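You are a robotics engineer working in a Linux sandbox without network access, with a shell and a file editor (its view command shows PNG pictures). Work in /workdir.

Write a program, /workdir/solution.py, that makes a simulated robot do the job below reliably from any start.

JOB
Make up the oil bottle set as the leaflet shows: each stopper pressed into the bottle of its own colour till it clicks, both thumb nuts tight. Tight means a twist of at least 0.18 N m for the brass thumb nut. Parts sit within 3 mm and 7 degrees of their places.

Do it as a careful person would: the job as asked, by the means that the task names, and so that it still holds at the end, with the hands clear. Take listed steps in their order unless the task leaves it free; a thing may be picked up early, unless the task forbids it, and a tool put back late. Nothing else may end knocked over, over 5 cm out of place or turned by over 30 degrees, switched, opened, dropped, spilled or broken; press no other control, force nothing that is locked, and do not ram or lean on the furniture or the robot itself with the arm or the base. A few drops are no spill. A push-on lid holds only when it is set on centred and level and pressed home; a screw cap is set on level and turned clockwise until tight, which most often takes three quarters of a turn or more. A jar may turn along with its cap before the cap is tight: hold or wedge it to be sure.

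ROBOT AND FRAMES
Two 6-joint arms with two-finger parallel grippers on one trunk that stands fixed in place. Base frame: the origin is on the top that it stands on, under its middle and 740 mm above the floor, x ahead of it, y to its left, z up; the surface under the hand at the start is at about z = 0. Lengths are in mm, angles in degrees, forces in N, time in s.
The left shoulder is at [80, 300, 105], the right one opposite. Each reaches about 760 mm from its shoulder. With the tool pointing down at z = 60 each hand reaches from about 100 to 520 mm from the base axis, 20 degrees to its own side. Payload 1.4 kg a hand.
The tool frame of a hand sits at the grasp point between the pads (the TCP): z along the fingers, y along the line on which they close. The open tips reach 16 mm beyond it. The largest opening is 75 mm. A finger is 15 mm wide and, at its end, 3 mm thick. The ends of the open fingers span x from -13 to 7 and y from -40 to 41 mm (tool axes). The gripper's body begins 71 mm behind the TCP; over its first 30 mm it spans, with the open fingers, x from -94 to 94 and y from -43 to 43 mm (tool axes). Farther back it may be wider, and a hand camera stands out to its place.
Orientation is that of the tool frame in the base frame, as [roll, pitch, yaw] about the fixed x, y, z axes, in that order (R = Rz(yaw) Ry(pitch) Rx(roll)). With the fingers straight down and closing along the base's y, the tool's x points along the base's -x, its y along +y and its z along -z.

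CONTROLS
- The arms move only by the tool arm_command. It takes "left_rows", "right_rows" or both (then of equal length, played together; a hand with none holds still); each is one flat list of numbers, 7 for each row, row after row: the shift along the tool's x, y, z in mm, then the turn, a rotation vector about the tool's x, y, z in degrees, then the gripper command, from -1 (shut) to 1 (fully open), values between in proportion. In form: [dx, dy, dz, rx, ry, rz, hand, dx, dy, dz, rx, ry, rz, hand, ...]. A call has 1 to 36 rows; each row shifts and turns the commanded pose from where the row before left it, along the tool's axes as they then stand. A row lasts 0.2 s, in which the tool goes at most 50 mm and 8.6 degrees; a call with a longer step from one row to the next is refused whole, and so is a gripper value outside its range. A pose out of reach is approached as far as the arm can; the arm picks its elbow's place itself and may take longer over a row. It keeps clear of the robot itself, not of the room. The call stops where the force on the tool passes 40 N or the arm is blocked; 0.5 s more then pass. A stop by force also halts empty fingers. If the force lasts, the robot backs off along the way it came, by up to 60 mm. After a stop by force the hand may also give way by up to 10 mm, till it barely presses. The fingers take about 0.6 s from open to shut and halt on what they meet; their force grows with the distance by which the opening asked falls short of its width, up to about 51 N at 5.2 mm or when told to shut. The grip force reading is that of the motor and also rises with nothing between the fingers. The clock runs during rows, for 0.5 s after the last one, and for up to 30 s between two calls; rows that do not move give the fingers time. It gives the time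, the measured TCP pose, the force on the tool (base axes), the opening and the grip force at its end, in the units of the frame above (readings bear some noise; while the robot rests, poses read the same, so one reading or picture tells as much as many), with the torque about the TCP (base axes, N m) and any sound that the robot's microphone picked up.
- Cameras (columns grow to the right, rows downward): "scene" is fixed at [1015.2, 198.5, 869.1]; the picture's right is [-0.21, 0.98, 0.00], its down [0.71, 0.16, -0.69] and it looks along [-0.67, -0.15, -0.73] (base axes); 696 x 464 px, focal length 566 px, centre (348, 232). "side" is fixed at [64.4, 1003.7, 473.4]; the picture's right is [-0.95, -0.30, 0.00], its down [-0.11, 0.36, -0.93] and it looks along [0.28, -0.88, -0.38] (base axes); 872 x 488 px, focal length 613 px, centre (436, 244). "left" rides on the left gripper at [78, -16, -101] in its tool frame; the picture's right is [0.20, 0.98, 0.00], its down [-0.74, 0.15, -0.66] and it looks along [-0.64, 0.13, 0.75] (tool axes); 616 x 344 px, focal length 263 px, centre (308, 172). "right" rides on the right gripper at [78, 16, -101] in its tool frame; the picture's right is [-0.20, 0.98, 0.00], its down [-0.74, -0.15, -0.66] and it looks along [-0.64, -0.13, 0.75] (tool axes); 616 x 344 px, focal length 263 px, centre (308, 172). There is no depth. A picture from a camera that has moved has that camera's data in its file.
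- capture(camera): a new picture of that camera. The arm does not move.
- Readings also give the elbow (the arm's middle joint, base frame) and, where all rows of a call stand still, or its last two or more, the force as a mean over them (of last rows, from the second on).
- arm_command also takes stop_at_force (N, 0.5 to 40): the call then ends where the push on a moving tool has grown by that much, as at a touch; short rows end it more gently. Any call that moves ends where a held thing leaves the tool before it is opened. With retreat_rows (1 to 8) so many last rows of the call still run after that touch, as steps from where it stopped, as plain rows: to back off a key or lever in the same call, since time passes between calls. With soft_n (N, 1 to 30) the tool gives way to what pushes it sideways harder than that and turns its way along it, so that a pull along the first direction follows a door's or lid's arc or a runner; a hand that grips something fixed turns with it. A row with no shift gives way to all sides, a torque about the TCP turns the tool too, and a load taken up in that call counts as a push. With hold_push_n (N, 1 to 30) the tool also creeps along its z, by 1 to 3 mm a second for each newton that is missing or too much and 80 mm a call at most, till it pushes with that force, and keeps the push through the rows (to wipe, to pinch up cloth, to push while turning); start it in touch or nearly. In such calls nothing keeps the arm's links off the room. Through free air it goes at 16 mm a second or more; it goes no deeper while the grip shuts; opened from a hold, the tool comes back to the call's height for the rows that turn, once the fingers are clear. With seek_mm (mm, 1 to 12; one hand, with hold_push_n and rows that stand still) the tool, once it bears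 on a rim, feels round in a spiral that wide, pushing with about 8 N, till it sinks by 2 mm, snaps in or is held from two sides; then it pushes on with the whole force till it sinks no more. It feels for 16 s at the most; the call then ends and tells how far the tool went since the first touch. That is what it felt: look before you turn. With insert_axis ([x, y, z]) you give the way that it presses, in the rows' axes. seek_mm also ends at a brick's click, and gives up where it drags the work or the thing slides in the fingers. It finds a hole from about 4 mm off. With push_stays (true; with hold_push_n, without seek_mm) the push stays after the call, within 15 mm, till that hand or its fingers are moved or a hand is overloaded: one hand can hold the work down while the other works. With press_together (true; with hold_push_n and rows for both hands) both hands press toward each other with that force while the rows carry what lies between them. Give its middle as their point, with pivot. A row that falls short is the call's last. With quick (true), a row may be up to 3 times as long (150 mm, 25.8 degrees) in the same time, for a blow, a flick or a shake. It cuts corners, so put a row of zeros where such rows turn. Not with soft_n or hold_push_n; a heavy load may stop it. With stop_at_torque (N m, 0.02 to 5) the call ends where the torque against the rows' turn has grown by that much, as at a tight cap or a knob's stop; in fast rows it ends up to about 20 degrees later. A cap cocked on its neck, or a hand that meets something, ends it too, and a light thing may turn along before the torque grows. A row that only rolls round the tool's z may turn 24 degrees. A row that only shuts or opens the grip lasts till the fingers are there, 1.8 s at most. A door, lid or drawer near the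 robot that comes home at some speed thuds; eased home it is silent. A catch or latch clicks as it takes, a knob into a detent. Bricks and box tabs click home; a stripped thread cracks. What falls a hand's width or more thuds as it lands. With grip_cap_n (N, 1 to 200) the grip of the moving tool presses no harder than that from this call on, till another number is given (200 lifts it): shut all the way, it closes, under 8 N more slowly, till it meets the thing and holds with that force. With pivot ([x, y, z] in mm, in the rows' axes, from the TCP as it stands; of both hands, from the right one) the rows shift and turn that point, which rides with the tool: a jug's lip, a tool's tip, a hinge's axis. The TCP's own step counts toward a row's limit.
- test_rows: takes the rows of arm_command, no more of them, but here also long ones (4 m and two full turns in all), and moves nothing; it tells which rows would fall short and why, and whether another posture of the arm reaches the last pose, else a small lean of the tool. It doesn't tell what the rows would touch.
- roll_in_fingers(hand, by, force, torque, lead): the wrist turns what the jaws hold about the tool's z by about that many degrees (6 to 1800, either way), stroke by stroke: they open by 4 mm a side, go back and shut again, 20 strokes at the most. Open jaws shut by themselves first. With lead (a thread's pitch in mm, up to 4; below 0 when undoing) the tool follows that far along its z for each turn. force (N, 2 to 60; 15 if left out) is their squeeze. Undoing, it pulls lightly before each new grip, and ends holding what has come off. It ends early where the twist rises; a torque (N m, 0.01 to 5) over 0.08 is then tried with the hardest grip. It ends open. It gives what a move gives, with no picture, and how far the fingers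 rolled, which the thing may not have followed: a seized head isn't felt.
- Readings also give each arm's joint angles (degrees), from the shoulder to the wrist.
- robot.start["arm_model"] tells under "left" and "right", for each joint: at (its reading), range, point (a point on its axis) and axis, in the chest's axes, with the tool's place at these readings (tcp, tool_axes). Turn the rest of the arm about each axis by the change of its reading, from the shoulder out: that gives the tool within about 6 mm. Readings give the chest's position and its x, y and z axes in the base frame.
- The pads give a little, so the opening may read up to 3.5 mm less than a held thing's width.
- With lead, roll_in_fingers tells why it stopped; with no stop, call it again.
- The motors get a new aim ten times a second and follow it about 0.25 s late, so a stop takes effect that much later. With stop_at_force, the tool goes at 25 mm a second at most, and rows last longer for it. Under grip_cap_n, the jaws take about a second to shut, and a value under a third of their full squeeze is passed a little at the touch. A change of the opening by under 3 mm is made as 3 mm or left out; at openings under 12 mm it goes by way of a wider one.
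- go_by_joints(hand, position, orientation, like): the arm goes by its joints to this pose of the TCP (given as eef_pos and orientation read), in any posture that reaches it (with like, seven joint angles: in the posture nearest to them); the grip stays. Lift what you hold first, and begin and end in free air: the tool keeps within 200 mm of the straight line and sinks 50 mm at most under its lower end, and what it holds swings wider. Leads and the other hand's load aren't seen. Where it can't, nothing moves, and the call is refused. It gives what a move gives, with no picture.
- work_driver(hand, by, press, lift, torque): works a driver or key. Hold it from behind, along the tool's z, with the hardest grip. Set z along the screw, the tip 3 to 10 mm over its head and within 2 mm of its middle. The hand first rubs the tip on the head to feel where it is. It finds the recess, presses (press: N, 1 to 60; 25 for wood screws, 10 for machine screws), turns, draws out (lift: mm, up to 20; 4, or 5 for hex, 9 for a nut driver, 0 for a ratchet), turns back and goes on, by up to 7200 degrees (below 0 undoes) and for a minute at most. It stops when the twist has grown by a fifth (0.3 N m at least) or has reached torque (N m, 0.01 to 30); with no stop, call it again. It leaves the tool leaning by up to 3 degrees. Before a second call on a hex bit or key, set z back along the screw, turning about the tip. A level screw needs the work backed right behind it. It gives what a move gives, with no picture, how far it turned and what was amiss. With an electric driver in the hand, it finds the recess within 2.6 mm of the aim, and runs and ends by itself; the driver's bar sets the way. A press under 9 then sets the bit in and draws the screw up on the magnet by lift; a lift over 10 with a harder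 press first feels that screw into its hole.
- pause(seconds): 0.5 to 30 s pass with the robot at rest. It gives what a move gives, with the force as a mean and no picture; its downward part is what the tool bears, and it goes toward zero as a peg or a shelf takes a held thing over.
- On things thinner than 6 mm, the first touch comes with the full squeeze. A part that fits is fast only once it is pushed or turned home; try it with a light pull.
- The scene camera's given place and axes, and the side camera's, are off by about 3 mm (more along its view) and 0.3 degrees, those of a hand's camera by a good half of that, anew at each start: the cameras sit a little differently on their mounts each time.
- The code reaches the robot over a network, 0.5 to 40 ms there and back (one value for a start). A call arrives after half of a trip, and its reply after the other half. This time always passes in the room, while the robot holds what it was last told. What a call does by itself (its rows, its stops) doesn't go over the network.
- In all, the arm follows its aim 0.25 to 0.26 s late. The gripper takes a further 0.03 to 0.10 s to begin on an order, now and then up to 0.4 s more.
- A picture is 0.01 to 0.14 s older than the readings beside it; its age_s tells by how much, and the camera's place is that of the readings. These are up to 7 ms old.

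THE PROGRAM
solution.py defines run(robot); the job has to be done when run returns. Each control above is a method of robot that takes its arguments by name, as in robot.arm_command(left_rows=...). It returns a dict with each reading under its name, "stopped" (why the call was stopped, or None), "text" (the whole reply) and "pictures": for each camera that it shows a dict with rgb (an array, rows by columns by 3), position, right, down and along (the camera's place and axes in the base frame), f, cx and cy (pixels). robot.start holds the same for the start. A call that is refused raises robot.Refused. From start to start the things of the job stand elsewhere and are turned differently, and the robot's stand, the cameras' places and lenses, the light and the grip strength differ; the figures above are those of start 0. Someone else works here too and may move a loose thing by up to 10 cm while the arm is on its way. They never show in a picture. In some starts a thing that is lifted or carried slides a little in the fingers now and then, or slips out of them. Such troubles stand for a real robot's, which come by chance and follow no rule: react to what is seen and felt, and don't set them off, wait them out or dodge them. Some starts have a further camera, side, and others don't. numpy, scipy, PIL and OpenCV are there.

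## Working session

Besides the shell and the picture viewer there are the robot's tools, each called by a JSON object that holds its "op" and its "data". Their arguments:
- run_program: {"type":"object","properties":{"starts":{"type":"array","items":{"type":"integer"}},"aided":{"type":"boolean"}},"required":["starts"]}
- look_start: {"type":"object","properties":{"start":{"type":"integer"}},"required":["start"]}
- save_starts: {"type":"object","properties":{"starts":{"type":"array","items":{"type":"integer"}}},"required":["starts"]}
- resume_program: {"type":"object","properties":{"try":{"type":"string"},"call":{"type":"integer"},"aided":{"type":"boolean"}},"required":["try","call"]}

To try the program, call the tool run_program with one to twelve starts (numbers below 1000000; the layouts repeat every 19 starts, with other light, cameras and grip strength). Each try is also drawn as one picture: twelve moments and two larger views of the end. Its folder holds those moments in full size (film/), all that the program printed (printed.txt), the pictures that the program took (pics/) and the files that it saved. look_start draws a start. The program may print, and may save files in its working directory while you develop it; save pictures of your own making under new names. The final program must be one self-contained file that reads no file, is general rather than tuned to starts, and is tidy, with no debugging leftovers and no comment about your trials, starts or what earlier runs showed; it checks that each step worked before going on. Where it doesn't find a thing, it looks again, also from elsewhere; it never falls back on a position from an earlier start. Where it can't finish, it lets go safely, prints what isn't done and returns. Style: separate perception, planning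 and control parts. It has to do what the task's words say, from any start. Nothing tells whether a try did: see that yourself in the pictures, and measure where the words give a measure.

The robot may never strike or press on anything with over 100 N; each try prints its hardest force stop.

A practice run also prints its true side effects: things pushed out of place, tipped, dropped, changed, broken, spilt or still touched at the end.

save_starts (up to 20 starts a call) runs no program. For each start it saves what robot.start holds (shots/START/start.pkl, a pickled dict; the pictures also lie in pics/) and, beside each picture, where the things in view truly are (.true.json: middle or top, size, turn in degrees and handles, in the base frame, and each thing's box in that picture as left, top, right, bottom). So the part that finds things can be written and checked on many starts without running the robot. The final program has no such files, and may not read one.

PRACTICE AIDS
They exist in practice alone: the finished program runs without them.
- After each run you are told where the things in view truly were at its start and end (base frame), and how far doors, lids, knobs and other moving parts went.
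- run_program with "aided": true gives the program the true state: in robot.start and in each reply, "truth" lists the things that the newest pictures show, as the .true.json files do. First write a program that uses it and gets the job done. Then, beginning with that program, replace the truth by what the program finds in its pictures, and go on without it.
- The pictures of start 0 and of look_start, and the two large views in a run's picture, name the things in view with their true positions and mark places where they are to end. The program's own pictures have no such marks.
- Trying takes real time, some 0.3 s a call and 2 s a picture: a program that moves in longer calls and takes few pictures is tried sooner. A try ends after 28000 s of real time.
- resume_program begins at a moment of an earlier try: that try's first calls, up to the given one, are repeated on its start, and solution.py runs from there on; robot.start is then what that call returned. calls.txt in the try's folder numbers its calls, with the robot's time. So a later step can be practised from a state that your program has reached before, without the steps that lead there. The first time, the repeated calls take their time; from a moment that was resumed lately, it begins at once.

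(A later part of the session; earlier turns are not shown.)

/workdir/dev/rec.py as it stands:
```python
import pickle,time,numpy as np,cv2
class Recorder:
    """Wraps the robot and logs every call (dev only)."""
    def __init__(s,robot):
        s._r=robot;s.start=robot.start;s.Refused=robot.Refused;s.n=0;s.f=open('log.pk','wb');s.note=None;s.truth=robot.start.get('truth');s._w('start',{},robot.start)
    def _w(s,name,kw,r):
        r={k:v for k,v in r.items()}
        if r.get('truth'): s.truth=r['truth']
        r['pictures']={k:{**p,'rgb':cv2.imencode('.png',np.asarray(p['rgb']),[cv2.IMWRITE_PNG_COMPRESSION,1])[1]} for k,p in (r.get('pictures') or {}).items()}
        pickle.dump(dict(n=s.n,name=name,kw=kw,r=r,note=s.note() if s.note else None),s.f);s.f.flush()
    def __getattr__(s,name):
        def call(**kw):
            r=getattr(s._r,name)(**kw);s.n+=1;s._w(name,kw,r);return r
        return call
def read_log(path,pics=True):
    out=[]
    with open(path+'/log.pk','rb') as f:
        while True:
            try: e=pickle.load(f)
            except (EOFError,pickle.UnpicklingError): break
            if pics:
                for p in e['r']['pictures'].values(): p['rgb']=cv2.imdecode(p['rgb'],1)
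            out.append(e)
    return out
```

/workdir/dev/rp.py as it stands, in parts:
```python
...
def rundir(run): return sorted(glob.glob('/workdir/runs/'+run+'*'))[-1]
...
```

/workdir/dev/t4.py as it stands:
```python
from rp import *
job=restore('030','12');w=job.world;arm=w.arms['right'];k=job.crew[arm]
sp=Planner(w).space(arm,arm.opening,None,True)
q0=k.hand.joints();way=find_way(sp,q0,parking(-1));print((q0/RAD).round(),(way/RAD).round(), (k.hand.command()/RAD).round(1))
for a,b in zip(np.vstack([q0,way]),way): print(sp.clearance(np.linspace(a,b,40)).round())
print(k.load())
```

```bash
cd /workdir; cat src/g_quest.py
```

```text
# ======================================================================
# Planning: grasps and seats
# ======================================================================
POINTING_DOWN = frame(np.diag([-1.0, 1.0, -1.0]))


def holding(point, tilt, depth, spin=0):
    """The tool's pose in a thing's axes, when a point of the thing lies so deep between the pads.
    It is spun about the thing's z and tilted about the line on which the fingers close (above
    zero lifts the camera's side)."""
    return (shift(*point) @ turn(2, spin * RAD) @ POINTING_DOWN @ turn(1, tilt * RAD)
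            @ shift(1, 0, -depth))


class Grasps:
    """The ways to hold a kind of thing.

    spare: the gap on each side of it while the fingers are open.
    lift: how far the hand goes straight up from it."""

    def __init__(self, kind, width, spare, lift, depth, points, spins, tilts, cost):
        self.kind, self.spare, self.lift = kind, spare, lift
        self.turns = turn(2, np.arange(kind.turns) * 2 * np.pi / kind.turns)
        self.tools, self.costs, self.widths = np.zeros((0, 4, 4)), np.zeros(0), np.zeros(0)
        body = hand_balls(1, width + 2 * spare)
        for point, spin, tilt in itertools.product(points, spins, tilts):
            tool = holding(point, tilt, depth, spin)
            if (kind.distance(carry(tool, body[:, :3])) - body[:, 3]).min() > min(spare - 1, 4):
                self.add(tool, cost(point, tilt), width)

    def add(self, tool, cost, width):
        self.tools = np.concatenate([self.tools, tool[None]])
        self.costs, self.widths = np.r_[self.costs, cost], np.r_[self.widths, width]


@functools.cache
def grasps_of(name):
    kind, sort = KINDS[name], name.split()[-1]
    tilts = range(-50, 31, 5)

    def upright(point, tilt):
        return (tilt / 35) ** 2 + (min(tilt + 15, 0) / 16) ** 2

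    if sort == "divider":
        points = [(x, 0, 50) for x in (-48, -44, -40, -36, -20, 20, 36, 40, 44, 48)]
        grasps = Grasps(kind, 2 * kind.halves[0, 1], 8, 26, 6, points, [0], tilts[2:],
                        lambda point, tilt: (tilt / 30) ** 2 + (point[0] / 35) ** 2)
        for x, spin, tilt in itertools.product((-22, 22), (0, 180), (-40, -30, 0, 20, 30, 35)):
            edgeways = holding((x, -28, 6 * abs(np.sin(tilt * RAD))), tilt, 13, spin)
            grasps.add(inverse(kind.rests[0]) @ edgeways, (tilt / 35) ** 2, 56)
        return grasps
    if sort == "bottle":
        grasps = Grasps(kind, 23.6, 8, 34, 2, [(0, 0, 114)], range(0, 90, 15), tilts[::2], upright)
        for tilt in (-90, -70, -60, -50, -40, 45, 55, 90):
            grasps.add(holding((0, 0, 60), tilt, 3), 8, 49.6)
        return grasps
    if sort == "collar":
        return Grasps(kind, 39.8, 6, 24, 8, [(0, 0, 7.5)], [0], [-100, -85, -70, -60, *tilts],
                      upright)
    if sort == "nut":
        return Grasps(kind, 25, 7, 24, 8, [(0, 0, 11)], [0], [-100, -85, -70, -60, *tilts],
                      lambda point, tilt: (tilt / 50) ** 2)
    if sort == "handle":
        points = [(x, 0, 7) for x in (-30, 0, 30)]
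        return Grasps(kind, 22, 7, 24, 7, points, [0], range(-50, 41, 5),
                      lambda point, tilt: (tilt / 50) ** 2 + (point[0] / 40) ** 2)
    if sort == "stopper":
        grasps = Grasps(kind, 26.2, 7, 34, 6, [(0, 0, 8)], [0], range(-150, 151, 6),
                        lambda point, tilt: min(((tilt + 20) / 50) ** 2, 3))
        for end in (-1, 1):
            grasps.add(shift(z=1) @ turn(0, end * np.pi / 2) @ shift(1, 0, -7), 5, 34)
        return grasps
    points = [(x, y, 34) for x in (-45, -24, 24, 45) for y in (-62.5, 62.5)]
    return Grasps(kind, 11, 8, 34, 2, points, [0], tilts,
                  lambda point, tilt: (tilt / 40) ** 2 + (point[0] / 30) ** 2)


def way_up(tools):
    """The most upright way along which open fingers leave a thing without brushing it."""
    return unit(UP - tools[..., :3, 1] * tools[..., 2:3, 1])


def stand_costs(space, tools, lift, least=1):
    """How awkward it is to bring the tool down to these poses from so high above, and up again."""
    costs = np.full(tools.shape[:-2], np.inf)
    open_to = (tools[..., 2, 2] < -0.15) & (np.abs(tools[..., 2, 1]) < 0.6)
    tools, heights = tools[open_to], np.linspace(0, lift, int(lift / 25) + 2)
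    joints = space.arm.joints_to(np.array([moved(tools, height * UP) for height in heights]
                                          + [moved(tools, min(lift, 36) * way_up(tools))]))
    room = joint_room(joints).min(0)
    clearance = np.where(room > (0.9 + 0.3 * least) * RAD, FAR, -99.0)
    for level in joints:
        left = clearance > least
        clearance[left] = np.minimum(clearance[left], space.clearance(level[left]))
    tightness = 12 * np.exp(-clearance.clip(-9) / 5) + 12 * np.exp(-room.clip(0) / (2.5 * RAD))
    costs[open_to] = np.where(clearance > least, tightness + 14 * tools[:, 2, 1] ** 2, np.inf)
    return costs


def jamming(arm, kind, holds, starts, ends):
    """A cost where a tall thing, held so, would hit the arm's links between two tool poses."""
    if kind.size < 250:
        return 0
    joints = np.linspace(*np.broadcast_arrays(arm.joints_to(starts), arm.joints_to(ends)), 30)
    joints = np.nan_to_num(joints)
    middles, radii = arm_balls(arm.side, joints, np.zeros((0, 4)))
    gaps = kind.distance(carry(holds @ inverse(tool_pose(arm.side, joints)), middles)) - radii
    return 40 * (gaps.min((0, -1)) < 2)


def cramped(arm, tools):
    """Whether an arm lacks the room for the command that presses down hard at these poses."""
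    joints = np.nan_to_num(arm.joints_to(tools))
    joints -= giving_way(arm.side, joints, 25 * UP)
    return (joint_room(joints) < 0) | (room_to_itself(arm.side, joints, 26) < 12)


class Seat:
    """Where a thing of some name belongs: a pose in its support's axes, or on the table.

    gates: the heights over that pose at which it has to find its way into something.
    play: how far it may be off sideways there.
    early: how far above that pose the fingers have to let it go.
    beside: other things that help to see where it is."""

    def __init__(self, name, support, pose, gates=(), play=3.0, early=0, beside=()):
        self.name, self.support, self.pose, self.beside = name, support, pose, beside
        self.gates, self.play, self.early = gates, play, early
        self.lift = max(gates, default=20) + 5
        self.assign(None, None)

    def assign(self, thing, spin):
        """Notes which thing is brought here, and how it is turned about its own z."""
        self.holder, self.spin, self.fast, self.turned = thing, spin, False, 0.0

    def is_in_doubt(self):
        """Whether the thing that was brought here has been lost from sight."""
        return bool(self.holder and not self.holder.found)

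    def is_pressed(self):
        return bool(self.support) and self.name.endswith("stopper")

    def is_filled(self):
        return bool(self.holder and self.holder.found and self.holder.parent is self.support)

    def is_done(self):
        return self.is_filled() and (self.fast or not (self.is_pressed() or self.name == "nut"))

    def place(self, layout=None):
        """The seated thing's pose in the room."""
        if self.support is None:
            return self.pose
        return (layout[self.support] if layout else self.support.where()) @ self.pose

    def lowest(self, layout=None):
        return moved(self.place(layout), self.early * UP)


CELLS = {"black": (29.5, 30), "green": (-29.5, 30), "blue": (29.5, -30), "white": (-29.5, -30)}


def seats_of(world):
    """The seats in the order of the leaflet; the caddy's label faces along its -y."""
    caddy, bottles = world["caddy"], [world[colour + " bottle"] for colour in COLOURS]
    return [Seat("pale divider", caddy, shift(z=9), [36], 0.4, 14),
            Seat("dark divider", caddy, shift(z=9) @ turn(2, np.pi / 2), [56, 36, 28], 0.6),
            *[Seat(colour + " bottle", caddy, shift(*CELLS[colour], 9), [54, 34], 1.5)
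              for colour in COLOURS],
            *[Seat("collar", bottle, shift(z=91.5), [36.5], 1.2, 6) for bottle in bottles],
            *[Seat(colour + " stopper", bottle, shift(z=128), [16], 1.2)
              for colour, bottle in zip(COLOURS, bottles)],
            Seat("handle", caddy, shift(z=184.2), [25], 0.8),
            *[Seat("nut", caddy, shift(x, 0, 203), [6.2], 0.4, 0, [world["handle"]])
              for x in STUDS]]


# ======================================================================
# Planning: which arm takes what where
# ======================================================================
Move = collections.namedtuple("Move", "cost arm thing hold width spare seat")
NO_MOVE = Move(np.inf, *[None] * 6)
NARROW = 3.5
DETOUR = 9.0
OUT_OF_THE_WAY = shift(z=-999)


def cheapest(moves):
    return min(moves, key=lambda move: move.cost, default=NO_MOVE)


def wariness(thing, arm, tools):
    """A cost for tool poses like those in which an arm has failed at a thing."""
    return sum(2 + 7 * np.exp(((tools[..., :3, :3] * tool[:3, :3]).sum((-1, -2)) - 3) / 0.15)
               for fumbler, tool in thing.fumbles if fumbler is arm)


class Planner:
    """Plans on a layout: the things' poses, as they are or as they might be."""

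    def __init__(self, world, layout=None, reserved=()):
        self.world, self.arms, self.reserved = world, list(world.arms.values()), list(reserved)
        self.layout = layout or {thing: thing.where() for thing in world.things if thing.met}

    def after(self, thing, pose):
        return Planner(self.world, {**self.layout, thing: pose}, self.reserved)

    def obstacles(self, but=None):
        return [(thing.kind, pose) for thing, pose in self.layout.items()
                if thing is not but and but not in thing.carriers()]

    def space(self, arm, opening, but=None, laden=False, postures=()):
        """An arm's room among all things but one, which is in its hand if it is laden."""
        load = (but.kind, but.pose) if laden and but else None
        return Space(self.world, arm, self.obstacles(but), opening, load, postures)

    def stands(self, arm, thing, pose, lift, spare, usable=True, least=1):
        """For each way to hold a thing at a pose: the least cost, and the tool in its axes."""
        grasps = grasps_of(thing.name)
        holds = grasps.turns[None] @ grasps.tools[:, None]
        costs = np.full(holds.shape[:2], np.inf)
        for width in set(grasps.widths[usable & (grasps.widths > 0)]):
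            chosen = usable & (grasps.widths == width)
            space = self.space(arm, width + 2 * spare, thing).around(thing.kind, pose)
            costs[chosen] = stand_costs(space, pose @ holds[chosen], lift, least)
        return costs.min(1), holds[np.arange(len(holds)), costs.argmin(1)]

    def picks(self, arm, thing):
        """The costs, holds and spare openings for picking a thing up, narrow in a tight place.
        A lying bottle is best not taken by its neck, about which it would swing."""
        grasps, pose = grasps_of(thing.name), self.layout[thing]
        costs, holds = self.stands(arm, thing, pose, grasps.lift, grasps.spare)
        tight, others = self.stands(arm, thing, pose, grasps.lift, NARROW, costs > 8, -1.5)
        narrow = tight + 4 < costs
        holds = np.where(narrow[:, None, None], others, holds)
        costs = np.minimum(tight + 4, costs) + grasps.costs + wariness(thing, arm, pose @ holds)
        if thing.name.endswith("bottle") and pose[2, 2] < 0.5:
            costs += 25 * (grasps.widths < 30)
        return costs, holds, np.where(narrow, NARROW, grasps.spare)

    def settings(self, arm, thing, seat, usable=True, starts=None):
        """The cost of seating a thing, for each way to hold it, coming from these tool poses."""
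        pose = seat.lowest(self.layout)
        costs, holds = self.stands(arm, thing, pose, seat.lift - seat.early, NARROW, usable)
        if starts is not None:
            costs[usable] += jamming(arm, thing.kind, holds[usable], starts[usable],
                                     pose @ holds[usable])
        return costs + 6 * cramped(arm, pose @ holds) if seat.is_pressed() else costs

    def direct(self, thing, seat, picks=None):
        """The best move by which one arm takes a thing to a seat."""
        moves = []
        for arm in self.arms:
            costs, holds, spares = picks[arm] if picks else self.picks(arm, thing)
            costs = costs + self.settings(arm, thing, seat, np.isfinite(costs),
                                          self.layout[thing] @ holds)
            best = costs.argmin()
            moves.append(Move(costs[best], arm, thing, holds[best],
                              grasps_of(thing.name).widths[best], spares[best], seat))
        return cheapest(moves)

    def slots(self, divider):
        """Seats for a divider in its slot of the rack: as it came, or standing on its end."""
        slot, on_end = shift(*dict(KINDS["rack"].carries)[divider.name]), shift(-28) @ lying(61.5)
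        poses = [shift(x) @ turn(2, yaw) @ on_end for x in (-25, 25) for yaw in (0, np.pi)]
        return [Seat(divider.name, self.world["rack"], slot @ pose, [14], 0.6)
                for pose in [np.eye(4), *poses]]

    def spots(self, thing, rest, centre=(300, 0), count=10):
        """Free seats on the table for a thing resting so, well apart, those near a place first."""
        places = np.mgrid[130:481:20, -440:441:20, 12:13].reshape(3, -1).T
        room = np.min([kind.distance(carry(inverse(pose), places))
                       for kind, pose in self.obstacles(thing) + self.reserved], 0)
        room -= np.linalg.norm(carry(rest, thing.kind.bounds)[:, :2], axis=1).max()
        feet = cdist(places[:, :2], [(60, 300), (60, -300), (-60, 0)]).min(1)
        costs = np.linalg.norm(places[:, :2] - centre, axis=1) / 60 + 14 * np.exp(-room / 22)
        costs[(room < 12) | (feet < 190)] = np.inf
        poses = turn(2, np.arange(0, thing.kind.period(rest), 30) * RAD) @ rest
        seats = []
        while len(seats) < count * len(poses) and np.isfinite(costs.min()):
            place = places[costs.argmin()]
            away = np.linalg.norm(places - place, axis=1)
            costs += 4 * ramp(away, 110, 0) + 9 * (away == 0)
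            seats += [Seat(thing.name, None, shift(*place[:2]) @ pose) for pose in poses]
        return seats

    def stages(self, thing, **where):
        """Seats at which a thing may stop on its way."""
        if thing.name.endswith("divider"):
            return self.slots(thing)
        return self.spots(thing, thing.kind.rests[0], **where)

    def onward(self, thing, seats, further=lambda seat: 0):
        """A function that tells the cost of taking a thing from a stage to the best of some seats,
        and further from there."""
        grasps, tolls = grasps_of(thing.name), [further(seat) for seat in seats]
        ends = {arm: np.min([self.settings(arm, thing, seat) + toll
                             for seat, toll in zip(seats, tolls)], 0) for arm in self.arms}

        def cost(stage):
            return min((end + grasps.costs + self.stands(arm, thing, stage.place(), grasps.lift,
                                                         grasps.spare, np.isfinite(end))[0]).min()
                       for arm, end in ends.items())
        return cost

    def relay(self, thing, stages, onward=lambda stage: 0):
        """The best move that sets a thing down at one of some stages, counting its way on."""
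        picks, best = {arm: self.picks(arm, thing) for arm in self.arms}, NO_MOVE
        least = min(costs.min() for costs, _, _ in picks.values())
        for k, stage in enumerate(stages if np.isfinite(least) else ()):
            if k > 0.3 * len(stages) and best.cost < least + DETOUR + 13:
                break
            move = self.direct(thing, stage, picks)
            cost = move.cost + DETOUR + 3 * k / len(stages)
            if cost < best.cost:
                best = cheapest([best, move._replace(cost=cost + onward(stage))])
        return best

    def turn_round(self, thing, seat):
        """The best move that lays a fallen thing down again so that it can be stood up."""
        first = self.onward(thing, [seat])
        onward = self.onward(thing, [seat, *self.stages(thing, count=2)],
                             lambda stage: 0 if stage is seat else DETOUR + first(stage))
        return self.relay(thing, self.spots(thing, thing.kind.rests[-1]), onward)

    def next_move(self, things, seat):
        """The best move that brings one of some things to a seat, or nearer to it.  A divider that
        lies flat can only be taken by its edges, and has to go back into the rack first."""
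        if seat.name.endswith("divider") and abs(self.layout[things[0]][2, 1]) > 0.5:
            seat = self.slots(things[0])[0]
        best = cheapest([self.direct(thing, seat) for thing in things])
        if best.cost > DETOUR + 5:
            best = cheapest([best] + [
                self.relay(thing, self.stages(thing), self.onward(thing, [seat]))
                for thing in things])
        if not np.isfinite(best.cost):
            best = cheapest([self.turn_round(thing, seat) for thing in things])
        return best

    def setting(self, arm, thing, seat, least=-3):
        """The cost of seating a thing as it is held, and the best turn about its own z."""
        turns = grasps_of(thing.name).turns
        space = self.space(arm, arm.opening + 2 * NARROW, thing).around(thing.kind, seat.lowest())
        tools = seat.lowest() @ turns @ inverse(thing.pose)
        costs = stand_costs(space, tools, seat.lift - seat.early, least)
        costs += jamming(arm, thing.kind, inverse(thing.pose), arm.where(), tools)
        return costs.min(), turns[costs.argmin()]

    def regrip(self, thing):
        """The best move that takes hold of a thing where it is."""
        moves = []
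        for arm in self.arms:
            costs, holds, spares = self.picks(arm, thing)
            costs += 6 * cramped(arm, self.layout[thing] @ holds)
            best = costs.argmin()
            moves.append(Move(costs[best], arm, thing, holds[best],
                              grasps_of(thing.name).widths[best], spares[best], None))
        return cheapest(moves)

    def swing(self, nut):
        """The move that takes hold of a nut on its stud for the longest clockwise stroke,
        and the angle of that stroke."""
        angles, best = np.arange(72) * 5 * RAD, (NO_MOVE, 0)
        for arm, tilt in itertools.product(self.arms, (-25, -30, -35, -40, -45)):
            holds = turn(2, -angles) @ holding((0, 0, 11.5), tilt, 9)
            space, tools = self.space(arm, 37, nut), self.layout[nut] @ holds
            costs = stand_costs(space, moved(tools, -2 * UP), 6, 2)
            for start in np.flatnonzero(np.isfinite(stand_costs(space, tools, 24))):
                count = np.argmin(np.roll(np.isfinite(costs), -start))
                cost = (np.roll(costs, -start)[:count].sum() / max(count, 1) / 3
                        + 200 / (count + 0.1) + wariness(nut, arm, tools[start]))
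                if count > 3 and cost < best[0].cost:
                    best = Move(cost, arm, nut, holds[start], 25, 6, None), angles[count - 1]
        return best

    def resting_place(self, arm, thing, seat=None):
        """A stage for a held thing, from where it can go on to its seat; or None.  A small thing
        that is held askew may be set down so, to topple the last bit."""
        onward, rests = self.onward(thing, [seat]) if seat else lambda stage: 0, [*thing.kind.rests]
        if thing.kind.size < 70:
            askew, balls = frame(holding(UP, -15, 0)[:3, :3] @ thing.pose[:3, :3]), thing.kind.balls
            rests.append(moved(askew, UP * (balls[:, 3] - balls[:, :3] @ askew[2, :3]).max()))
        others = [self.spots(thing, rest, count=3) for rest in rests]
        for stages in [self.stages(thing, centre=(300, 60 * arm.side)), *others]:
            costs = [self.setting(arm, thing, stage, 1)[0] for stage in stages]
            costs = [cost + min(onward(stage), 50) if np.isfinite(cost) else cost
                     for cost, stage in zip(costs, stages)]
            if np.isfinite(min(costs, default=np.inf)):
                return stages[np.argmin(costs)]
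        return None

    def clearing(self, thing, stand):
        """The best move that takes a thing out of the way of the caddy's new stand."""
        planner = Planner(self.world, self.layout, [(KINDS["caddy"], stand.pose)])
        side = np.sign(thing.middle()[1] - stand.pose[1, 3])
        return planner.relay(thing, planner.stages(thing, centre=(300, 170 * side)))

    def outlook(self, seats, cleared=(), limit=np.inf):
        """How awkward it will be to fill these seats, once some things have been cleared away."""
        planner, total = self, 0.0
        spare = [thing for thing in self.layout if self.world["caddy"] not in thing.carriers()]
        for thing in cleared:
            planner = planner.after(thing, OUT_OF_THE_WAY)
        for seat in seats:
            thing = next((thing for thing in spare if thing.name == seat.name), None)
            if thing and total < limit:
                spare.remove(thing)
                grasps = grasps_of(seat.name)
                picks = [grasps.costs if thing in cleared else planner.picks(arm, thing)[0]
                         for arm in self.arms]
                relayed = grasps.costs + np.min(picks) + DETOUR * (1 if is_loose(thing) else 4)
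                if "stopper" in seat.name:
                    relayed[np.abs(grasps.tools[:, 2, 2]) > np.cos(40 * RAD)] = np.inf
                total += min(90, *[
                    (planner.settings(arm, thing, seat) + np.minimum(costs, relayed)).min()
                    for arm, costs in zip(self.arms, picks)])
                planner = planner.after(thing, seat.place(planner.layout))
        return total

    def in_the_way(self, pose, margin):
        """The things that would be closer than a margin to the caddy at this pose."""
        ground = carry(pose, np.mgrid[-94:95:23.5, -68:69:17, 6:7].reshape(3, -1).T)
        return [thing for thing, place in self.layout.items() if thing.name != "caddy"
                and thing.kind.distance(carry(inverse(place), ground)).min() < margin]

    def caddy_stands(self, count):
        """Poses for the caddy that promise to suit both arms, and what has to make way there."""
        x, y, yaw = np.mgrid[210:421:20, -200:181:20, 0:180:10].reshape(3, -1)
        costs = 0
        for arm in self.arms:
            askew = np.abs(wrapped(yaw - np.arctan2(y - 300 * arm.side, x - 60) / RAD, 180))
            far = np.hypot(x - 60, y - 300 * arm.side)
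            costs += np.minimum((np.maximum(far - 340, 0) / 35) ** 2
                                + (np.minimum(far - 270, 0) / 25) ** 2
                                + ((askew - 45) / 14) ** 2, 16)
        backs = inverse(frame(None, np.c_[x, y, 0 * x]) @ turn(2, yaw * RAD))
        for thing, pose in self.layout.items():
            if thing.name not in ("caddy", "leaflet") and not thing.carriers():
                points = carry(backs, carry(pose, thing.kind.balls[:, :3]))[..., :2]
                gap = np.linalg.norm(np.maximum(np.abs(points) - (94, 68), 0), axis=-1)
                gap = (gap - thing.kind.balls[:, 3]).min(1)
                costs += (ramp(gap, 45, 15) * 4 if is_loose(thing)
                          else ramp(gap, 60, 15) * 4 + 99 * (gap < 15))
        for _ in range(count):
            best = costs.argmin()
            costs += 5 * ramp(np.hypot(np.hypot(x - x[best], y - y[best]),
                                       3 * wrapped(yaw - yaw[best], 180)), 90, 0)
            pose = inverse(backs[best])
            yield pose, self.in_the_way(pose, 16)

    def better_stand(self, seats):
        """A seat on the table to which the caddy should be moved first; None if it stands well."""
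        caddy = self.world["caddy"]
        best, least = None, self.outlook(seats) - DETOUR
        picks = {arm: self.picks(arm, caddy) for arm in self.arms}
        for pose, blockers in self.caddy_stands(14):
            cleared = Planner(self.world, self.layout | dict.fromkeys(blockers, OUT_OF_THE_WAY))
            total = (cleared.direct(caddy, Seat("caddy", None, pose), picks).cost
                     + DETOUR * len(blockers))
            if total < least and all(is_loose(thing) for thing in blockers):
                if np.cos(yaw_of(pose) - yaw_of(self.layout[caddy])) < 0:
                    pose = pose @ turn(2, np.pi)
                total += self.after(caddy, pose).outlook(seats, blockers, least - total)
                if total < least:
                    best, least = Seat("caddy", None, pose), total
        return best

    def best_view(self, space, points, joints, costs, balls=np.zeros((0, 4))):
        """Of joint angles with their costs, those from which the hand's camera sees the most of
        some points, past the things and some balls; None if none has room."""
        best = np.argsort(costs)[:600]
        best = best[space.clearance(joints[best]) > 32][:40]
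        camera = self.world.cameras[space.arm.name]
        lens = camera.lens(space.opening)
        others = [(kind, inverse(back)) for kind, back, _ in space.obstacles
                  if np.median(kind.distance(carry(back, points))) > 2]
        held = [(space.load[0], inverse(camera.pose) @ space.load[1])] if space.load else []
        for k in best:
            back = inverse(space.arm.tool_at(joints[k]) @ camera.pose)
            shown = carry(back, points)
            lens.balls = np.c_[carry(back, balls[:, :3]), 0.85 * balls[:, 3]]
            things = held + [(kind, back @ pose) for kind, pose in others]
            costs[k] += 6 * (1 - np.mean(lens.shows(shown) & unhidden(shown, things)))
        return joints[best[costs[best].argmin()]] if len(best) else None

    def viewpoint(self, space, points, near, distance, lowest=0, shunned=np.zeros(3)):
        """Joint angles not far from `near` at which the hand's camera sees these points well, and
        not along a shunned line."""
        random = np.random.default_rng(self.world.pictures_taken)
        ways = random.normal(size=(6000, 6)) / JOINT_WEIGHTS
        joints = near + ways * random.uniform(0, 0.5, (len(ways), 1))
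        joints = joints[joint_room(joints) > 2 * RAD]
        tools = space.arm.tool_at(joints)
        eyes = tools @ self.world.cameras[space.arm.name].pose
        seen = carry(inverse(eyes), points.mean(0))
        costs = (2 * joint_distance(joints, near) + 9 * (tools[:, 2, 3] < lowest)
                 + 4 * (unit(eyes[:, :3, 3] - points.mean(0)) @ shunned) ** 2
                 + 2 * np.abs(np.log(np.linalg.norm(seen, axis=1) / distance))
                 + 3 * np.linalg.norm((unit(seen) - unit((0, -0.1, 1))) * (0.6, 1, 1), axis=1))
        if space.most_lean:
            costs += 9 * (space.lean(joints) > space.most_lean - 3 * RAD)
        return self.best_view(space, points, joints, costs)

    def vantage(self, arm, points, postures):
        """Joint angles at which an idle hand's camera sees, from another side, the points at which
        the other hand works in these postures."""
        random, count = np.random.default_rng(self.world.pictures_taken), 60000
        camera, other = self.world.cameras[arm.name], self.world.partner(arm)
        target, distance = points.mean(0), random.uniform(170, 400, count)
        rays = unit(random.uniform((-0.85, -0.45, 1), (0.85, 0.25, 1), (count, 3)))
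        axes = Rotation.random(count, random).as_matrix()
        eyes = frame(axes, target - np.einsum("nij,nj->ni", axes, rays * distance[:, None]))
        tools = eyes @ inverse(camera.pose)
        keep = (tools[:, 2, 3] > 130) & (np.linalg.norm(tools[:, :3, 3] - target, axis=1) > 130)
        keep[keep] = joint_room(joints_for(arm.side, tools[keep])) > 0
        joints, sights = arm.joints_to(tools[keep]), unit(eyes[keep, :3, 3] - target)
        rival = other.tool_at(postures[0]) @ self.world.cameras[other.name].pose
        costs = (5 * np.log(distance[keep]) + 3 * (sights @ unit(rival[:3, 3] - target)) ** 2
                 + 0.3 * np.nan_to_num(joint_distance(joints, parking(arm.side)))
                 + 9 * (joint_room(joints) < 3 * RAD))
        return self.best_view(self.space(arm, 75, postures=postures), points, joints, costs,
                              self.world.robot_balls(other, postures[0]))
```

```bash
cd /workdir; grep -v search runs/047_start1010/say.txt | tail -90 | cut -c1-200
```

```text
1867 #1029 p387 gripped nut opening 24.2
1876 #1034 p389    miss [0.2 -0.7 0.1 0.7 2.4 44.5] F [-0.5 0.8 0.1]
1879 #1036 p390    miss [-0.2 -0.3 -0.3 0.3 -0.5 -0.2] F [-0.4 0.7 -0.4]
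1879 #1036 p390   down -0.2
1889 #1043 p392 == nut right 4.5 to caddy [82.0 0.0 203.0] hold [19.6 -25.6 73.2 -1.3 -4.7 17.4]
1903 #1060 p403   off [-0.3 -0.5 0.6] sunk 0.0
1904 #1061 p403 gripped nut opening 24.7
1921 #1072 p409    miss [-0.1 0.1 0.4 -1.3 0.7 29.1] F [-0.4 -0.9 -0.5]
1925 #1076 p411    miss [0.0 -0.0 -0.1 0.2 -0.5 10.7] F [0.5 0.1 -1.1]
1930 #1079 p413    miss [0.0 0.0 0.1 0.5 -0.9 -0.9] F [-0.3 0.2 0.5]
1930 #1079 p413   gate 6.2 0 height -0.9
1932 #1082 p415    miss [-0.1 0.1 0.1 0.0 -0.6 -3.7] F [1.0 1.4 1.5]
1932 #1082 p415   down -3.7
1932 #1082 p415 SETBACK the nut doesn't come to rest in its place
1950 #1091 p421    miss [-0.2 -0.2 -0.0 -1.6 -1.3 44.5] F [1.1 0.4 -0.7]
1953 #1093 p422    miss [-0.3 0.1 0.0 -0.5 -1.2 -1.9] F [2.1 0.1 0.2]
1953 #1093 p422   down -1.9
1959 #1100 p424 == nut right 4.6 to caddy [82.0 0.0 203.0] hold [23.5 -23.5 87.8 -0.0 -4.9 17.4]
1966 #1110 p428   off [0.4 0.0 3.0] sunk 0.0
1967 #1111 p428 gripped nut opening 22.9
1990 #1122 p434    miss [-0.4 0.5 0.4 -1.0 1.2 27.4] F [-0.5 0.1 0.3]
1995 #1126 p436    miss [0.0 0.1 -0.0 -0.1 0.4 9.8] F [0.6 -0.7 -1.7]
2000 #1129 p438    miss [0.7 0.4 -0.0 -1.1 -0.4 2.3] F [-0.5 0.0 2.4]
2000 #1129 p438   gate 6.2 0 height 2.3
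2006 #1133 p440    miss [-0.3 -0.1 -0.1 -0.6 1.0 10.2] F [0.2 -0.4 -0.6]
2009 #1136 p442    miss [-0.1 0.1 0.1 -0.3 0.3 9.9] F [-0.7 -0.1 0.1]
2014 #1139 p444    miss [-0.5 -0.1 0.1 0.3 0.4 -2.3] F [0.7 -1.0 -0.4]
2014 #1139 p444   gate 6.2 1 height -2.3
2017 #1142 p446    miss [-0.0 0.1 -0.1 -0.3 0.2 -4.9] F [0.4 0.3 -0.1]
2017 #1142 p446   down -4.9
2017 #1142 p446 SETBACK the nut doesn't come to rest in its place
2035 #1151 p452    miss [0.2 0.1 -0.2 -2.1 -0.0 44.8] F [-1.4 -0.9 -0.1]
2038 #1153 p453    miss [0.1 -0.0 -0.3 0.0 -0.3 -3.1] F [-1.2 -0.2 -0.5]
2038 #1153 p453   down -3.1
2045 #1160 p455 == nut right 4.5 to caddy [82.0 0.0 203.0] hold [23.5 -23.5 87.8 -0.0 -4.9 17.4]
2051 #1167 p458   off [-0.5 0.3 0.8] sunk 0.0
2052 #1168 p458 gripped nut opening 24.4
2068 #1178 p464    miss [0.3 0.5 0.1 -1.9 3.0 28.2] F [0.3 1.0 0.2]
2073 #1182 p466    miss [-3.3 -0.0 0.1 0.3 0.4 8.5] F [0.1 0.9 -0.2]
2077 #1185 p468    miss [-0.4 -0.4 -0.3 0.3 -0.2 9.7] F [0.7 0.3 2.0]
2080 #1188 p470    miss [-0.0 0.1 -0.1 0.7 -0.1 -1.8] F [0.5 0.1 -1.3]
2080 #1188 p470   gate 6.2 0 height -1.8
2083 #1191 p472    miss [-0.1 0.2 0.0 -0.1 0.2 -4.1] F [1.0 -0.7 -1.2]
2083 #1191 p472   down -4.1
2083 #1191 p472 SETBACK the nut doesn't come to rest in its place
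2102 #1200 p478    miss [0.4 0.4 -0.1 -1.5 0.1 45.8] F [0.1 -0.5 -0.5]
2105 #1202 p479    miss [0.1 0.1 -0.0 -0.4 0.5 -1.5] F [-0.2 0.3 -0.5]
2105 #1202 p479   down -1.5
2111 #1209 p481 == nut right 5.1 to caddy [82.0 0.0 203.0] hold [23.5 -23.5 87.8 -0.0 -4.9 17.4]
2120 #1219 p486   off [0.9 0.9 2.1] sunk 0.0
2121 #1220 p486 gripped nut opening 24.4
2141 #1231 p492    miss [0.5 0.1 0.3 0.0 2.0 28.9] F [0.5 0.6 0.4]
2146 #1235 p494    miss [-3.3 0.2 -0.1 0.3 0.2 9.9] F [-0.8 -0.3 -2.7]
2150 #1238 p496    miss [0.0 0.2 -0.1 0.6 -0.0 10.5] F [0.6 -0.4 0.7]
2153 #1241 p498    miss [-0.1 0.1 0.3 0.1 0.0 -2.2] F [1.1 0.6 -0.2]
2153 #1241 p498   gate 6.2 0 height -2.2
2156 #1244 p500    miss [0.1 0.3 -0.1 0.1 -0.2 -3.7] F [0.9 -0.4 -0.3]
2156 #1244 p500   down -3.7
2156 #1244 p500 SETBACK the nut doesn't come to rest in its place
2174 #1253 p506    miss [-0.3 -0.1 0.0 0.2 -1.3 43.4] F [0.2 1.1 0.1]
2178 #1255 p507    miss [0.1 0.1 -0.2 0.2 -1.3 -1.6] F [-0.2 0.1 -0.8]
2178 #1255 p507   down -1.6
2184 #1262 p509 == nut right 4.7 to caddy [82.0 0.0 203.0] hold [23.5 -23.5 87.8 -0.0 -4.9 17.4]
2190 #1270 p512   off [0.6 -0.1 2.3] sunk 0.0
2191 #1271 p512 gripped nut opening 23.9
2207 #1281 p518    miss [-1.5 0.7 0.1 -1.0 1.3 26.1] F [-0.2 -0.2 -0.1]
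2212 #1285 p520    miss [-0.5 0.3 -0.0 -0.6 0.3 9.3] F [-1.5 0.5 -0.7]
2216 #1288 p522    miss [-0.2 -0.0 0.1 -0.4 0.2 -2.4] F [1.6 0.8 1.8]
2216 #1288 p522   gate 6.2 0 height -2.4
2219 #1291 p524    miss [-0.1 -0.2 0.0 -0.3 0.2 -5.3] F [-0.1 -1.2 -0.7]
2219 #1291 p524   down -5.3
2219 #1291 p524 SETBACK the nut doesn't come to rest in its place
2237 #1300 p530    miss [0.1 -0.2 0.1 -1.6 1.6 43.3] F [-2.8 -1.5 -0.6]
2241 #1302 p531    miss [0.4 -0.1 -0.0 -0.8 0.8 -1.6] F [-1.8 -0.5 -0.8]
2241 #1302 p531   down -1.6
2247 #1309 p533 == nut right 4.5 to caddy [82.0 0.0 203.0] hold [27.4 -21.0 102.3 1.3 -4.7 17.4]
2255 #1319 p537   off [0.1 1.1 1.8] sunk 0.0
2256 #1320 p537 gripped nut opening 24.7
2272 #1330 p543    miss [-0.4 -0.4 0.2 0.7 2.3 26.9] F [1.3 0.6 -0.6]
2277 #1334 p545    miss [-0.3 -0.0 -0.1 1.0 0.3 10.5] F [0.4 -0.6 0.6]
2280 #1337 p547    miss [-0.0 0.1 0.0 -0.4 0.1 10.1] F [0.6 0.7 -0.7]
2283 #1340 p549    miss [-0.0 -0.1 0.1 0.6 0.4 -2.2] F [0.7 0.5 0.5]
2283 #1340 p549   gate 6.2 0 height -2.2
2286 #1343 p551    miss [-0.1 0.2 -0.1 -0.1 -0.2 -4.3] F [0.9 1.1 0.5]
2286 #1343 p551   down -4.3
2286 #1343 p551 SETBACK the nut doesn't come to rest in its place
2309 #1354 p557    miss [-0.1 -0.1 -0.3 1.3 0.9 42.6] F [0.3 -0.4 -0.1]
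2311 #1356 p558    miss [-0.2 0.1 -0.1 0.6 -0.7 -2.0] F [0.1 0.1 -0.3]
2311 #1356 p558   down -2.0
2318 #1367 p561 END
```

```bash
cd /workdir; cat dev/pj.py dev/exp.py dev/ov.py dev/dbg.py | head -220; cat /tmp/t4.py; cat /tmp/z.py
```

```text
from dbg import *
exec(open('/workdir/dev/cfg.py').read())
exec(open('/workdir/dev/exp.py').read())
_complete=Job.complete
def complete(job,seat):
    i=job.seats.index(seat)
    if S.get('last')!=i: save_state(job,str(i));S['last']=i
    _complete(job,seat)
Job.complete=complete
_survey=Job.survey
def survey(job):
    S['w']=job.world;S['job']=job;_survey(job);save_state(job,'s');S['logging']=True
    if not MOVE: Job.place_caddy=lambda job:None
Job.survey=survey
if STEPS is not None: Job.open_seats=lambda job:[job.seats[i] for i in STEPS if not job.seats[i].is_done()]
def run(robot):
    robot=wrap(robot);lib.run(robot)
    for c in robot.start['pictures']: robot.capture(camera=c)
    say('END')

depth=[0];EV=open('events2.pk','wb') if os.path.exists('/workdir/solution.py') and '/runs/' in os.getcwd() else None
ix=lambda t:None if t is None else S['w'].things.index(t)
def st(s): return S['job'].seats.index(s) if s in S['job'].seats else ('spot',s.name,s.pose)
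def hook(name,make):
    f=getattr(World,name)
    def g(s,*a,**kw):
        if not depth[0] and S.get('logging') and EV: pickle.dump(make(s,*a,**kw),EV);EV.flush()
        depth[0]+=1
        try: return f(s,*a,**kw)
        finally: depth[0]-=1
    setattr(World,name,g)
hook('read',lambda s,r:('read',S['r'].n))
hook('look',lambda s,n,*f,**kw:('look',S['r'].n+1,n,[ix(t) for t in f],kw))
hook('inspect',lambda s,n,*a:('inspect',S['r'].n+1,n))
hook('recheck',lambda s,n,t,*a:('recheck2',S['r'].n+1,n,ix(t),a))
hook('judge',lambda s,p,t,f:('judge',ix(t)))
hook('lose',lambda s,t:('lose',ix(t)))
hook('note_grasp',lambda s,a,t,h:('grasp',a.name,ix(t),h))
hook('note_release',lambda s,t,seat,spin:('release',ix(t),st(seat),spin))
hook('note_inside',lambda s,t,seat:('inside',ix(t),st(seat)))
hook('note_bump',lambda s,t,seat:('bump',ix(t),st(seat)))
hook('note_touch',lambda s,a:('touch',a.name))
hook('note_turn',lambda s,t,seat,a:('turn',ix(t),st(seat),a))
def nut_truth(s):
    S['r'].capture(camera=s.arm.name);tr_=S['r'].truth or []
    n=[t for t in tr_ if 'nut' in t['name']];c=[t for t in tr_ if 'caddy' in t['name']]
    n=min(n,key=lambda t:np.linalg.norm(t['centre']-s.nut.middle())) if n else None
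    return (n['yaw'],n['centre'][2]) if n else None,c[0]['yaw'] if c else None
lib.probe=nut_truth
_tighten=Screwing.tighten
def tighten(s):
    a=_tighten(s)
    if a is None:
        h=s.hand;goal=h.command();h.send(h.shaken(goal,1)+[goal]*2);say('   T3 %.2f'%s.arm.torque[2],nut_truth(s))
    return a
Screwing.tighten=tighten
import sys,glob,cv2,numpy as np
run=sorted(glob.glob('/workdir/runs/'+sys.argv[1]+'*'))[-1];ids=eval(sys.argv[2]);S=float(sys.argv[3]) if len(sys.argv)>3 else .5
c=eval(sys.argv[4]) if len(sys.argv)>4 else None;ims=[]
for i in ids:
    im=cv2.imread(f'{run}/ov/{i}.jpg')
    if im is None: continue
    if c: t=im[:28,:c[2]-c[0]];im=np.vstack([t,im[c[1]:c[3],c[0]:c[2]]])
    else: im=cv2.resize(im,(1232,688))
    ims.append(cv2.resize(im,None,fx=S,fy=S,interpolation=cv2.INTER_AREA))
n=max(1,min(len(ims),1900//ims[0].shape[1]));ims+=[ims[0]*0]*(-len(ims)%n)
cv2.imwrite('/workdir/v/a.jpg',np.vstack([np.hstack(ims[k:k+n]) for k in range(0,len(ims),n)]))
from dv import *
import lib,os
from rec import Recorder
T0=time.time();S={'w':None,'r':None}
def fm(a): return '['+' '.join('%.1f'%v for v in a)+']' if isinstance(a,np.ndarray) else str(a)
def say(*a):
    if not a: return
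    with open('say.txt','a') as f: f.write('%d #%d p%d '%(time.time()-T0,S['r'].n,S['w'].pictures_taken if S['w'] else 0)+' '.join(fm(x) for x in a)+'\n')
lib.say=say;lib.probe=lambda s:'';lib.DEG=DEG
_look=World.look
def look(s,names,*focus,**k):
    S['w']=s;r=_look(s,names,*focus,**k);os.makedirs('ov',exist_ok=True)
    for i,p in enumerate(s.pictures):
        it=[];n=s.pictures_taken-len(names)+1+i;R=[s.verdicts[t].get(p) for t in focus]
        for t,f in zip(focus,R):
            T=s.belief.between(p.camera,t)[0];it.append((Contour(p,t.kind.shape,T,s.scenery(p,[t])),T,(0,255,255) if f else (255,0,0)))
        im=overlay(p,it,2);cv2.putText(im,'p%d '%n+' '.join('%s %s'%(t.name,'%.2f'%f.matched if f else f) for t,f in zip(focus,R)),(5,22),0,.7,(255,255,0),2)
        cv2.imwrite('ov/%d.jpg'%n,im[...,::-1],[1,85])
    return r
World.look=look
def wrap(robot):
    S['r']=Recorder(robot);return S['r']
def save_state(k,name):
    r=k.world.robot;k.world.robot=None;pic=k.world.pictures;k.world.pictures=[];k.world.verdicts={}
    for h in k.crew.values(): h.hand.robot=None
    kinds=[t.kind for t in k.world.things]
    for t in k.world.things: t.kind=None
    pickle.dump(k,open(f'state_{r.n}_{name}.pkl','wb'))
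    for t,x in zip(k.world.things,kinds): t.kind=x
    k.world.robot=r;k.world.pictures=pic
    for h in k.crew.values(): h.hand.robot=r
def load_state(path,r):
    k=pickle.load(open(path,'rb'));k.world.robot=r;r.n=int(os.path.basename(path).split('_')[1]);S['w']=k.world;k.world.pictures=[]
    for t in k.world.things: t.kind=KINDS[t.name]
    for h in k.crew.values(): h.hand.robot=r
    return k
def tr(key):
    return [(t['centre'],t['yaw'],t['tilt']) for t in S['r'].truth or [] if key in t['name']]
import sys; sys.path.insert(0,'/workdir/dev')
from rp import *
import re
for run in sys.argv[1:]:
    d=rundir(run);L=read_log(d,False);lines=open(d+'/say.txt').read().split('\n')
    st=[int(l.split()[1][1:]) for l in lines if 'fasten nut' in l]
    Ts={int(l.split()[1][1:]):l for l in lines if 'twist' in l or 'T3' in l}
    for a in st:
        ends=[n for n in Ts if n>a and all(not a<b<n for b in st)]
        if not ends: continue
        seq=[];ref=None
        for e in L:
            if a<=e['n']<=max(ends) and e['name']=='capture' and e['r'].get('truth'):
                tr_=e['r']['truth'];c=[t for t in tr_ if 'caddy' in t['name']];n=[t for t in tr_ if 'nut' in t['name'] and t['centre'][2]>190]
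                if not c or not n: continue
                if ref is None: ref=max(n,key=lambda t:t['centre'][2])['centre']
                n=min(n,key=lambda t:np.linalg.norm(np.subtract(t['centre'],ref)))
                if np.linalg.norm(np.subtract(n['centre'],ref))<50: seq.append((e['n'],n['yaw']-c[0]['yaw'],n['centre'][2]))
        y=np.array([s[1] for s in seq]);dy=(np.diff(y)+330)%360-330;cum=-np.r_[0,np.cumsum(dy)]
        first=min(i for i,s in enumerate(seq) if s[0]>=min(ends))
        print(run,a,'z0',seq[0][2],'rundown',sorted(set(cum[:first].round()))[-5:],'first',cum[first],'end',cum[-1],'yaw0',y[0]%360,'yawend',y[-1]%360)
        if seq[0][2]>208:
            out=[];last=None
            for (n,_,_),c in zip(seq,cum):
                if n in Ts:
                    T=re.findall(r'T3? ((?:-?\d\.\d\d ?)+)',Ts[n])[0].split()
                    if last is None or c>last: out.append('%d:%s'%(c-2160,'/'.join(x[-2:] if x[0]!='-' else '-' for x in T[-2:])))
                    last=c
            print('   ',' '.join(out))
import cv2,numpy as np,sys
items=eval(sys.argv[1]);ims=[]
for run,p,x,y in items:
    im=cv2.imread(f'/workdir/runs/{run}/ov/{p}.jpg');r=70
    ims.append(cv2.resize(im[max(y-r,0):y+r,max(x-r,0):x+r],(470,470),interpolation=cv2.INTER_CUBIC))
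ims+=[ims[0]*0]*(-len(ims)%4)
cv2.imwrite('/workdir/v/a.jpg',np.vstack([np.hstack(ims[k:k+4]) for k in range(0,len(ims),4)]))
```

```bash
cd /workdir; cat > /tmp/t12.py <<'E'
import sys; sys.path.insert(0,'/workdir/dev')
from rp import *
d=rundir(sys.argv[1]);L=read_log(d,False);last=None
for e in L:
    tr_=e['r'].get('truth') if isinstance(e.get('r'),dict) else None
    if tr_ and e['n']>=int(sys.argv[3]) and e['n']<=int(sys.argv[4]):
        n=[(tuple(t['centre']),t.get('tilt')) for t in tr_ if sys.argv[2] in t['name']]
        if n and n!=last: print(e['n'],n); last=n
E
python /tmp/t12.py 047_start1010 nut 980 1100 | head -60; for s in 1005 1010 1012 1013 1014 1015 1016 1017; do python /tmp/t4.py 047_start$s; done 2>&1 | cut -c1-330
```

```text
980 [((211.0, 43.0, 205.0), 0), ((173.0, 350.0, 8.0), 0)]
989 [((212.0, 43.0, 205.0), 0), ((173.0, 350.0, 8.0), 0)]
992 [((211.0, 43.0, 205.0), 0), ((173.0, 350.0, 8.0), 0)]
1004 [((211.0, 43.0, 205.0), 0), ((172.0, 350.0, 8.0), 0)]
1005 [((211.0, 43.0, 205.0), 0), ((135.0, 327.0, 8.0), 180)]
1029 [((211.0, 43.0, 205.0), 0), ((135.0, 326.0, 8.0), 180)]
1030 [((211.0, 43.0, 205.0), 0), ((135.0, 326.0, 45.0), 180)]
1032 [((211.0, 43.0, 205.0), 0), ((395.0, 14.0, 58.0), 179)]
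1033 [((211.0, 43.0, 205.0), 0), ((391.0, 1.0, 55.0), 180)]
1035 [((211.0, 43.0, 205.0), 0), ((390.0, -2.0, 11.0), 180)]
1037 [((211.0, 43.0, 205.0), 0), ((390.0, -2.0, 10.0), 180)]
1038 [((211.0, 43.0, 205.0), 0), ((390.0, -1.0, 8.0), 180)]
1061 [((211.0, 43.0, 205.0), 0), ((392.0, -2.0, 8.0), 179)]
1062 [((211.0, 43.0, 205.0), 0), ((391.0, -3.0, 43.0), 180)]
1064 [((211.0, 43.0, 205.0), 0), ((146.0, -53.0, 237.0), 151)]
1066 [((211.0, 43.0, 205.0), 0), ((222.0, -118.0, 242.0), 175)]
1073 [((211.0, 43.0, 205.0), 0), ((223.0, -121.0, 225.0), 175)]
1074 [((211.0, 43.0, 205.0), 0), ((222.0, -120.0, 224.0), 175)]
1077 [((211.0, 43.0, 205.0), 0), ((222.0, -121.0, 213.0), 175)]
1080 [((211.0, 43.0, 205.0), 0), ((222.0, -121.0, 210.0), 174)]
1083 [((211.0, 43.0, 205.0), 0), ((221.0, -121.0, 260.0), 174)]
1086 [((211.0, 43.0, 205.0), 0), ((221.0, -121.0, 261.0), 174)]
1090 [((211.0, 43.0, 205.0), 0), ((289.0, -241.0, 56.0), 174)]
1092 [((211.0, 43.0, 205.0), 0), ((291.0, -241.0, 10.0), 174)]
1094 [((211.0, 43.0, 205.0), 0), ((290.0, -241.0, 9.0), 174)]
Traceback (most recent call last):
  File "/tmp/t4.py", line 20, in <module>
    first=min(i for i,s in enumerate(seq) if s[0]>=min(ends))
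ValueError: min() iterable argument is empty
047_start1010 766 z0 211.0 rundown [np.float64(1731.0), np.float64(1857.0), np.float64(1980.0), np.float64(2100.0), np.float64(2165.0)] first 2165.0 end 2277.0 yaw0 102.0 yawend 345.0
    5:- 6:08 9:01 12:- 14:- 17:- 20:- 23:- 26:10 29:14 30:04 32:01 35:04 39:09 41:01 44:07 47:03 50:07 53:07 56:01 59:12 61:11 65:- 67:05 71:06 73:07 76:10 79:07 82:07 85:08 88:05 91:16 93:06 95:08 98:13 99:11 103:08 106:10 108:10 112:07 115:12 117:11
047_start1012 702 z0 211.0 rundown [np.float64(1815.0), np.float64(1930.0), np.float64(2040.0), np.float64(2154.0), np.float64(2169.0)] first 2169.0 end 2197.0 yaw0 352.0 yawend 315.0
    9:09 10:03 12:11 14:18 15:21 16:14 18:23 19:21 20:25 22:23 23:21 25:25 26:32 27:24 29:31 30:28 31:31 32:28 34:35 36:33 37:32
047_start1012 947 z0 211.0 rundown [np.float64(1739.0), np.float64(1864.0), np.float64(1988.0), np.float64(2107.0), np.float64(2166.0)] first 2167.0 end 2198.0 yaw0 235.0 yawend 197.0
    7:16 8:15 9:07 11:12 13:09 16:17 17:15 18:19 20:19 21:23 22:21 24:19 25:21 26:25 27:25 29:24 30:26 31:24 32:30 34:35 36:31 37:29 38:40
047_start1013 925 z0 211.0 rundown [np.float64(1831.0), np.float64(1920.0), np.float64(2011.0), np.float64(2101.0), np.float64(2143.0)] first 2145.0 end 2232.0 yaw0 253.0 yawend 181.0
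    -15:03 -12:02 -10:00 -7:- -4:00 -1:00 1:17 4:11 6:19 7:16 9:16 10:15 11:28 13:19 14:22 15:24 17:24 18:24 19:33 20:28 22:35 23:23 25:26 27:17 28:22 30:17 32:18 34:14 35:10 39:09 42:08 44:08 47:12 51:03 54:13 55:09 59:07 61:11 64:10 68:12 71:10 72:48
047_start1013 1514 z0 211.0 rundown [np.float64(1799.0), np.float64(1920.0), np.float64(2037.0), np.float64(2158.0), np.float64(2163.0)] first 2166.0 end 2259.0 yaw0 57.0 yawend 318.0
    6:12 8:12 11:15 13:13 14:15 15:19 16:19 18:18 19:19 20:23 21:24 22:24 23:23 24:15 27:04 28:04 30:06 33:07 36:05 38:06 41:08 44:08 47:05 50:04 52:12 56:11 59:10 62:11 65:06 67:09 71:02 73:07 77:04 79:08 82:14 84:08 86:06 86:16 87:20 89:15 90:20 92:22 94:25 95:35 96:34 98:40 99:34
047_start1014 714 z0 211.0 rundown [np.float64(1809.0), np.float64(1919.0), np.float64(2034.0), np.float64(2144.0), np.float64(2160.0)] first 2163.0 end 2204.0 yaw0 157.0 yawend 113.0
    3:09 6:12 9:11 12:12 15:18 16:16 17:23 19:23 21:19 22:23 23:20 25:25 26:25 27:26 28:29 29:30 30:30 31:33 32:32 33:31 34:32 35:26 36:28 37:11 40:11 42:23 43:42 44:48
047_start1014 976 z0 211.0 rundown [np.float64(1799.0), np.float64(1910.0), np.float64(2025.0), np.float64(2135.0), np.float64(2156.0)] first 2159.0 end 2267.0 yaw0 48.0 yawend 301.0
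    -1:- 1:14 3:- 6:04 9:04 12:02 15:03 17:13 18:12 19:13 20:29 21:26 22:25 23:25 25:30 26:28 27:28 28:37 30:16 33:10 36:09 39:04 43:14 44:20 46:13 48:17 50:10 52:12 55:15 56:19 58:14 60:13 61:15 63:02 65:19 67:15 69:09 72:05 75:15 77:04 79:08 82:05 85:16 87:11 90:13 91:13 93:10 96:13 98:08 100:12 104:09 107:07
047_start1015 829 z0 211.0 rundown [np.float64(1793.0), np.float64(1913.0), np.float64(2034.0), np.float64(2153.0), np.float64(2170.0)] first 2170.0 end 2191.0 yaw0 256.0 yawend 225.0
    10:15 12:01 15:16 16:24 17:25 18:27 20:21 21:24 22:26 23:28 25:30 26:25 27:31 29:39 30:28 31:35
047_start1015 1046 z0 211.0 rundown [np.float64(1813.0), np.float64(1928.0), np.float64(2038.0), np.float64(2153.0), np.float64(2168.0)] first 2170.0 end 2190.0 yaw0 246.0 yawend 216.0
    10:02 12:09 12:12 13:07 16:11 18:20 19:23 20:22 21:27 22:20 24:26 25:29 26:33 27:29 28:35 29:34 30:22
047_start1016 798 z0 211.0 rundown [np.float64(1793.0), np.float64(1914.0), np.float64(2035.0), np.float64(2150.0), np.float64(2165.0)] first 2164.0 end 2192.0 yaw0 277.0 yawend 245.0
    4:- 5:12 8:15 9:12 12:15 13:15 14:18 16:26 17:21 18:23 20:20 21:23 22:31 24:30 25:23 26:26 27:30 29:32 30:35 31:39 32:27
047_start1016 1029 z0 211.0 rundown [np.float64(1717.0), np.float64(1842.0), np.float64(1966.0), np.float64(2084.0), np.float64(2166.0)] first 2167.0 end 2192.0 yaw0 187.0 yawend 155.0
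    7:13 9:08 11:17 12:12 13:12 15:19 16:22 17:18 18:17 20:22 21:30 22:24 23:32 25:34 26:27 27:30 28:31 29:27 30:34 32:31
047_start1017 814 z0 211.0 rundown [np.float64(1809.0), np.float64(1899.0), np.float64(1989.0), np.float64(2079.0), np.float64(2109.0)] first 2115.0 end 2185.0 yaw0 232.0 yawend 207.0
    -45:04 -43:02 -39:03 -37:05 -33:05 -30:02 -27:03 -24:05 -20:06 -17:04 -14:03 -11:04 -8:- -5:06 -2:07 0:13 2:11 5:18 6:11 8:16 10:23 11:17 13:17 14:24 15:28 16:34 18:27 19:27 20:32 22:30 23:30 24:35 25:18
047_start1017 1106 z0 211.0 rundown [np.float64(1735.0), np.float64(1860.0), np.float64(1978.0), np.float64(2105.0), np.float64(2160.0)] first 2163.0 end 2200.0 yaw0 47.0 yawend 7.0
    3:11 6:11 9:16 10:16 12:13 13:17 15:12 18:21 19:23 20:18 21:26 23:27 24:31 25:33 26:33 27:32 28:30 29:21 30:24 31:20 31:30 32:34 33:33 35:26 37:26 39:36 40:39
```

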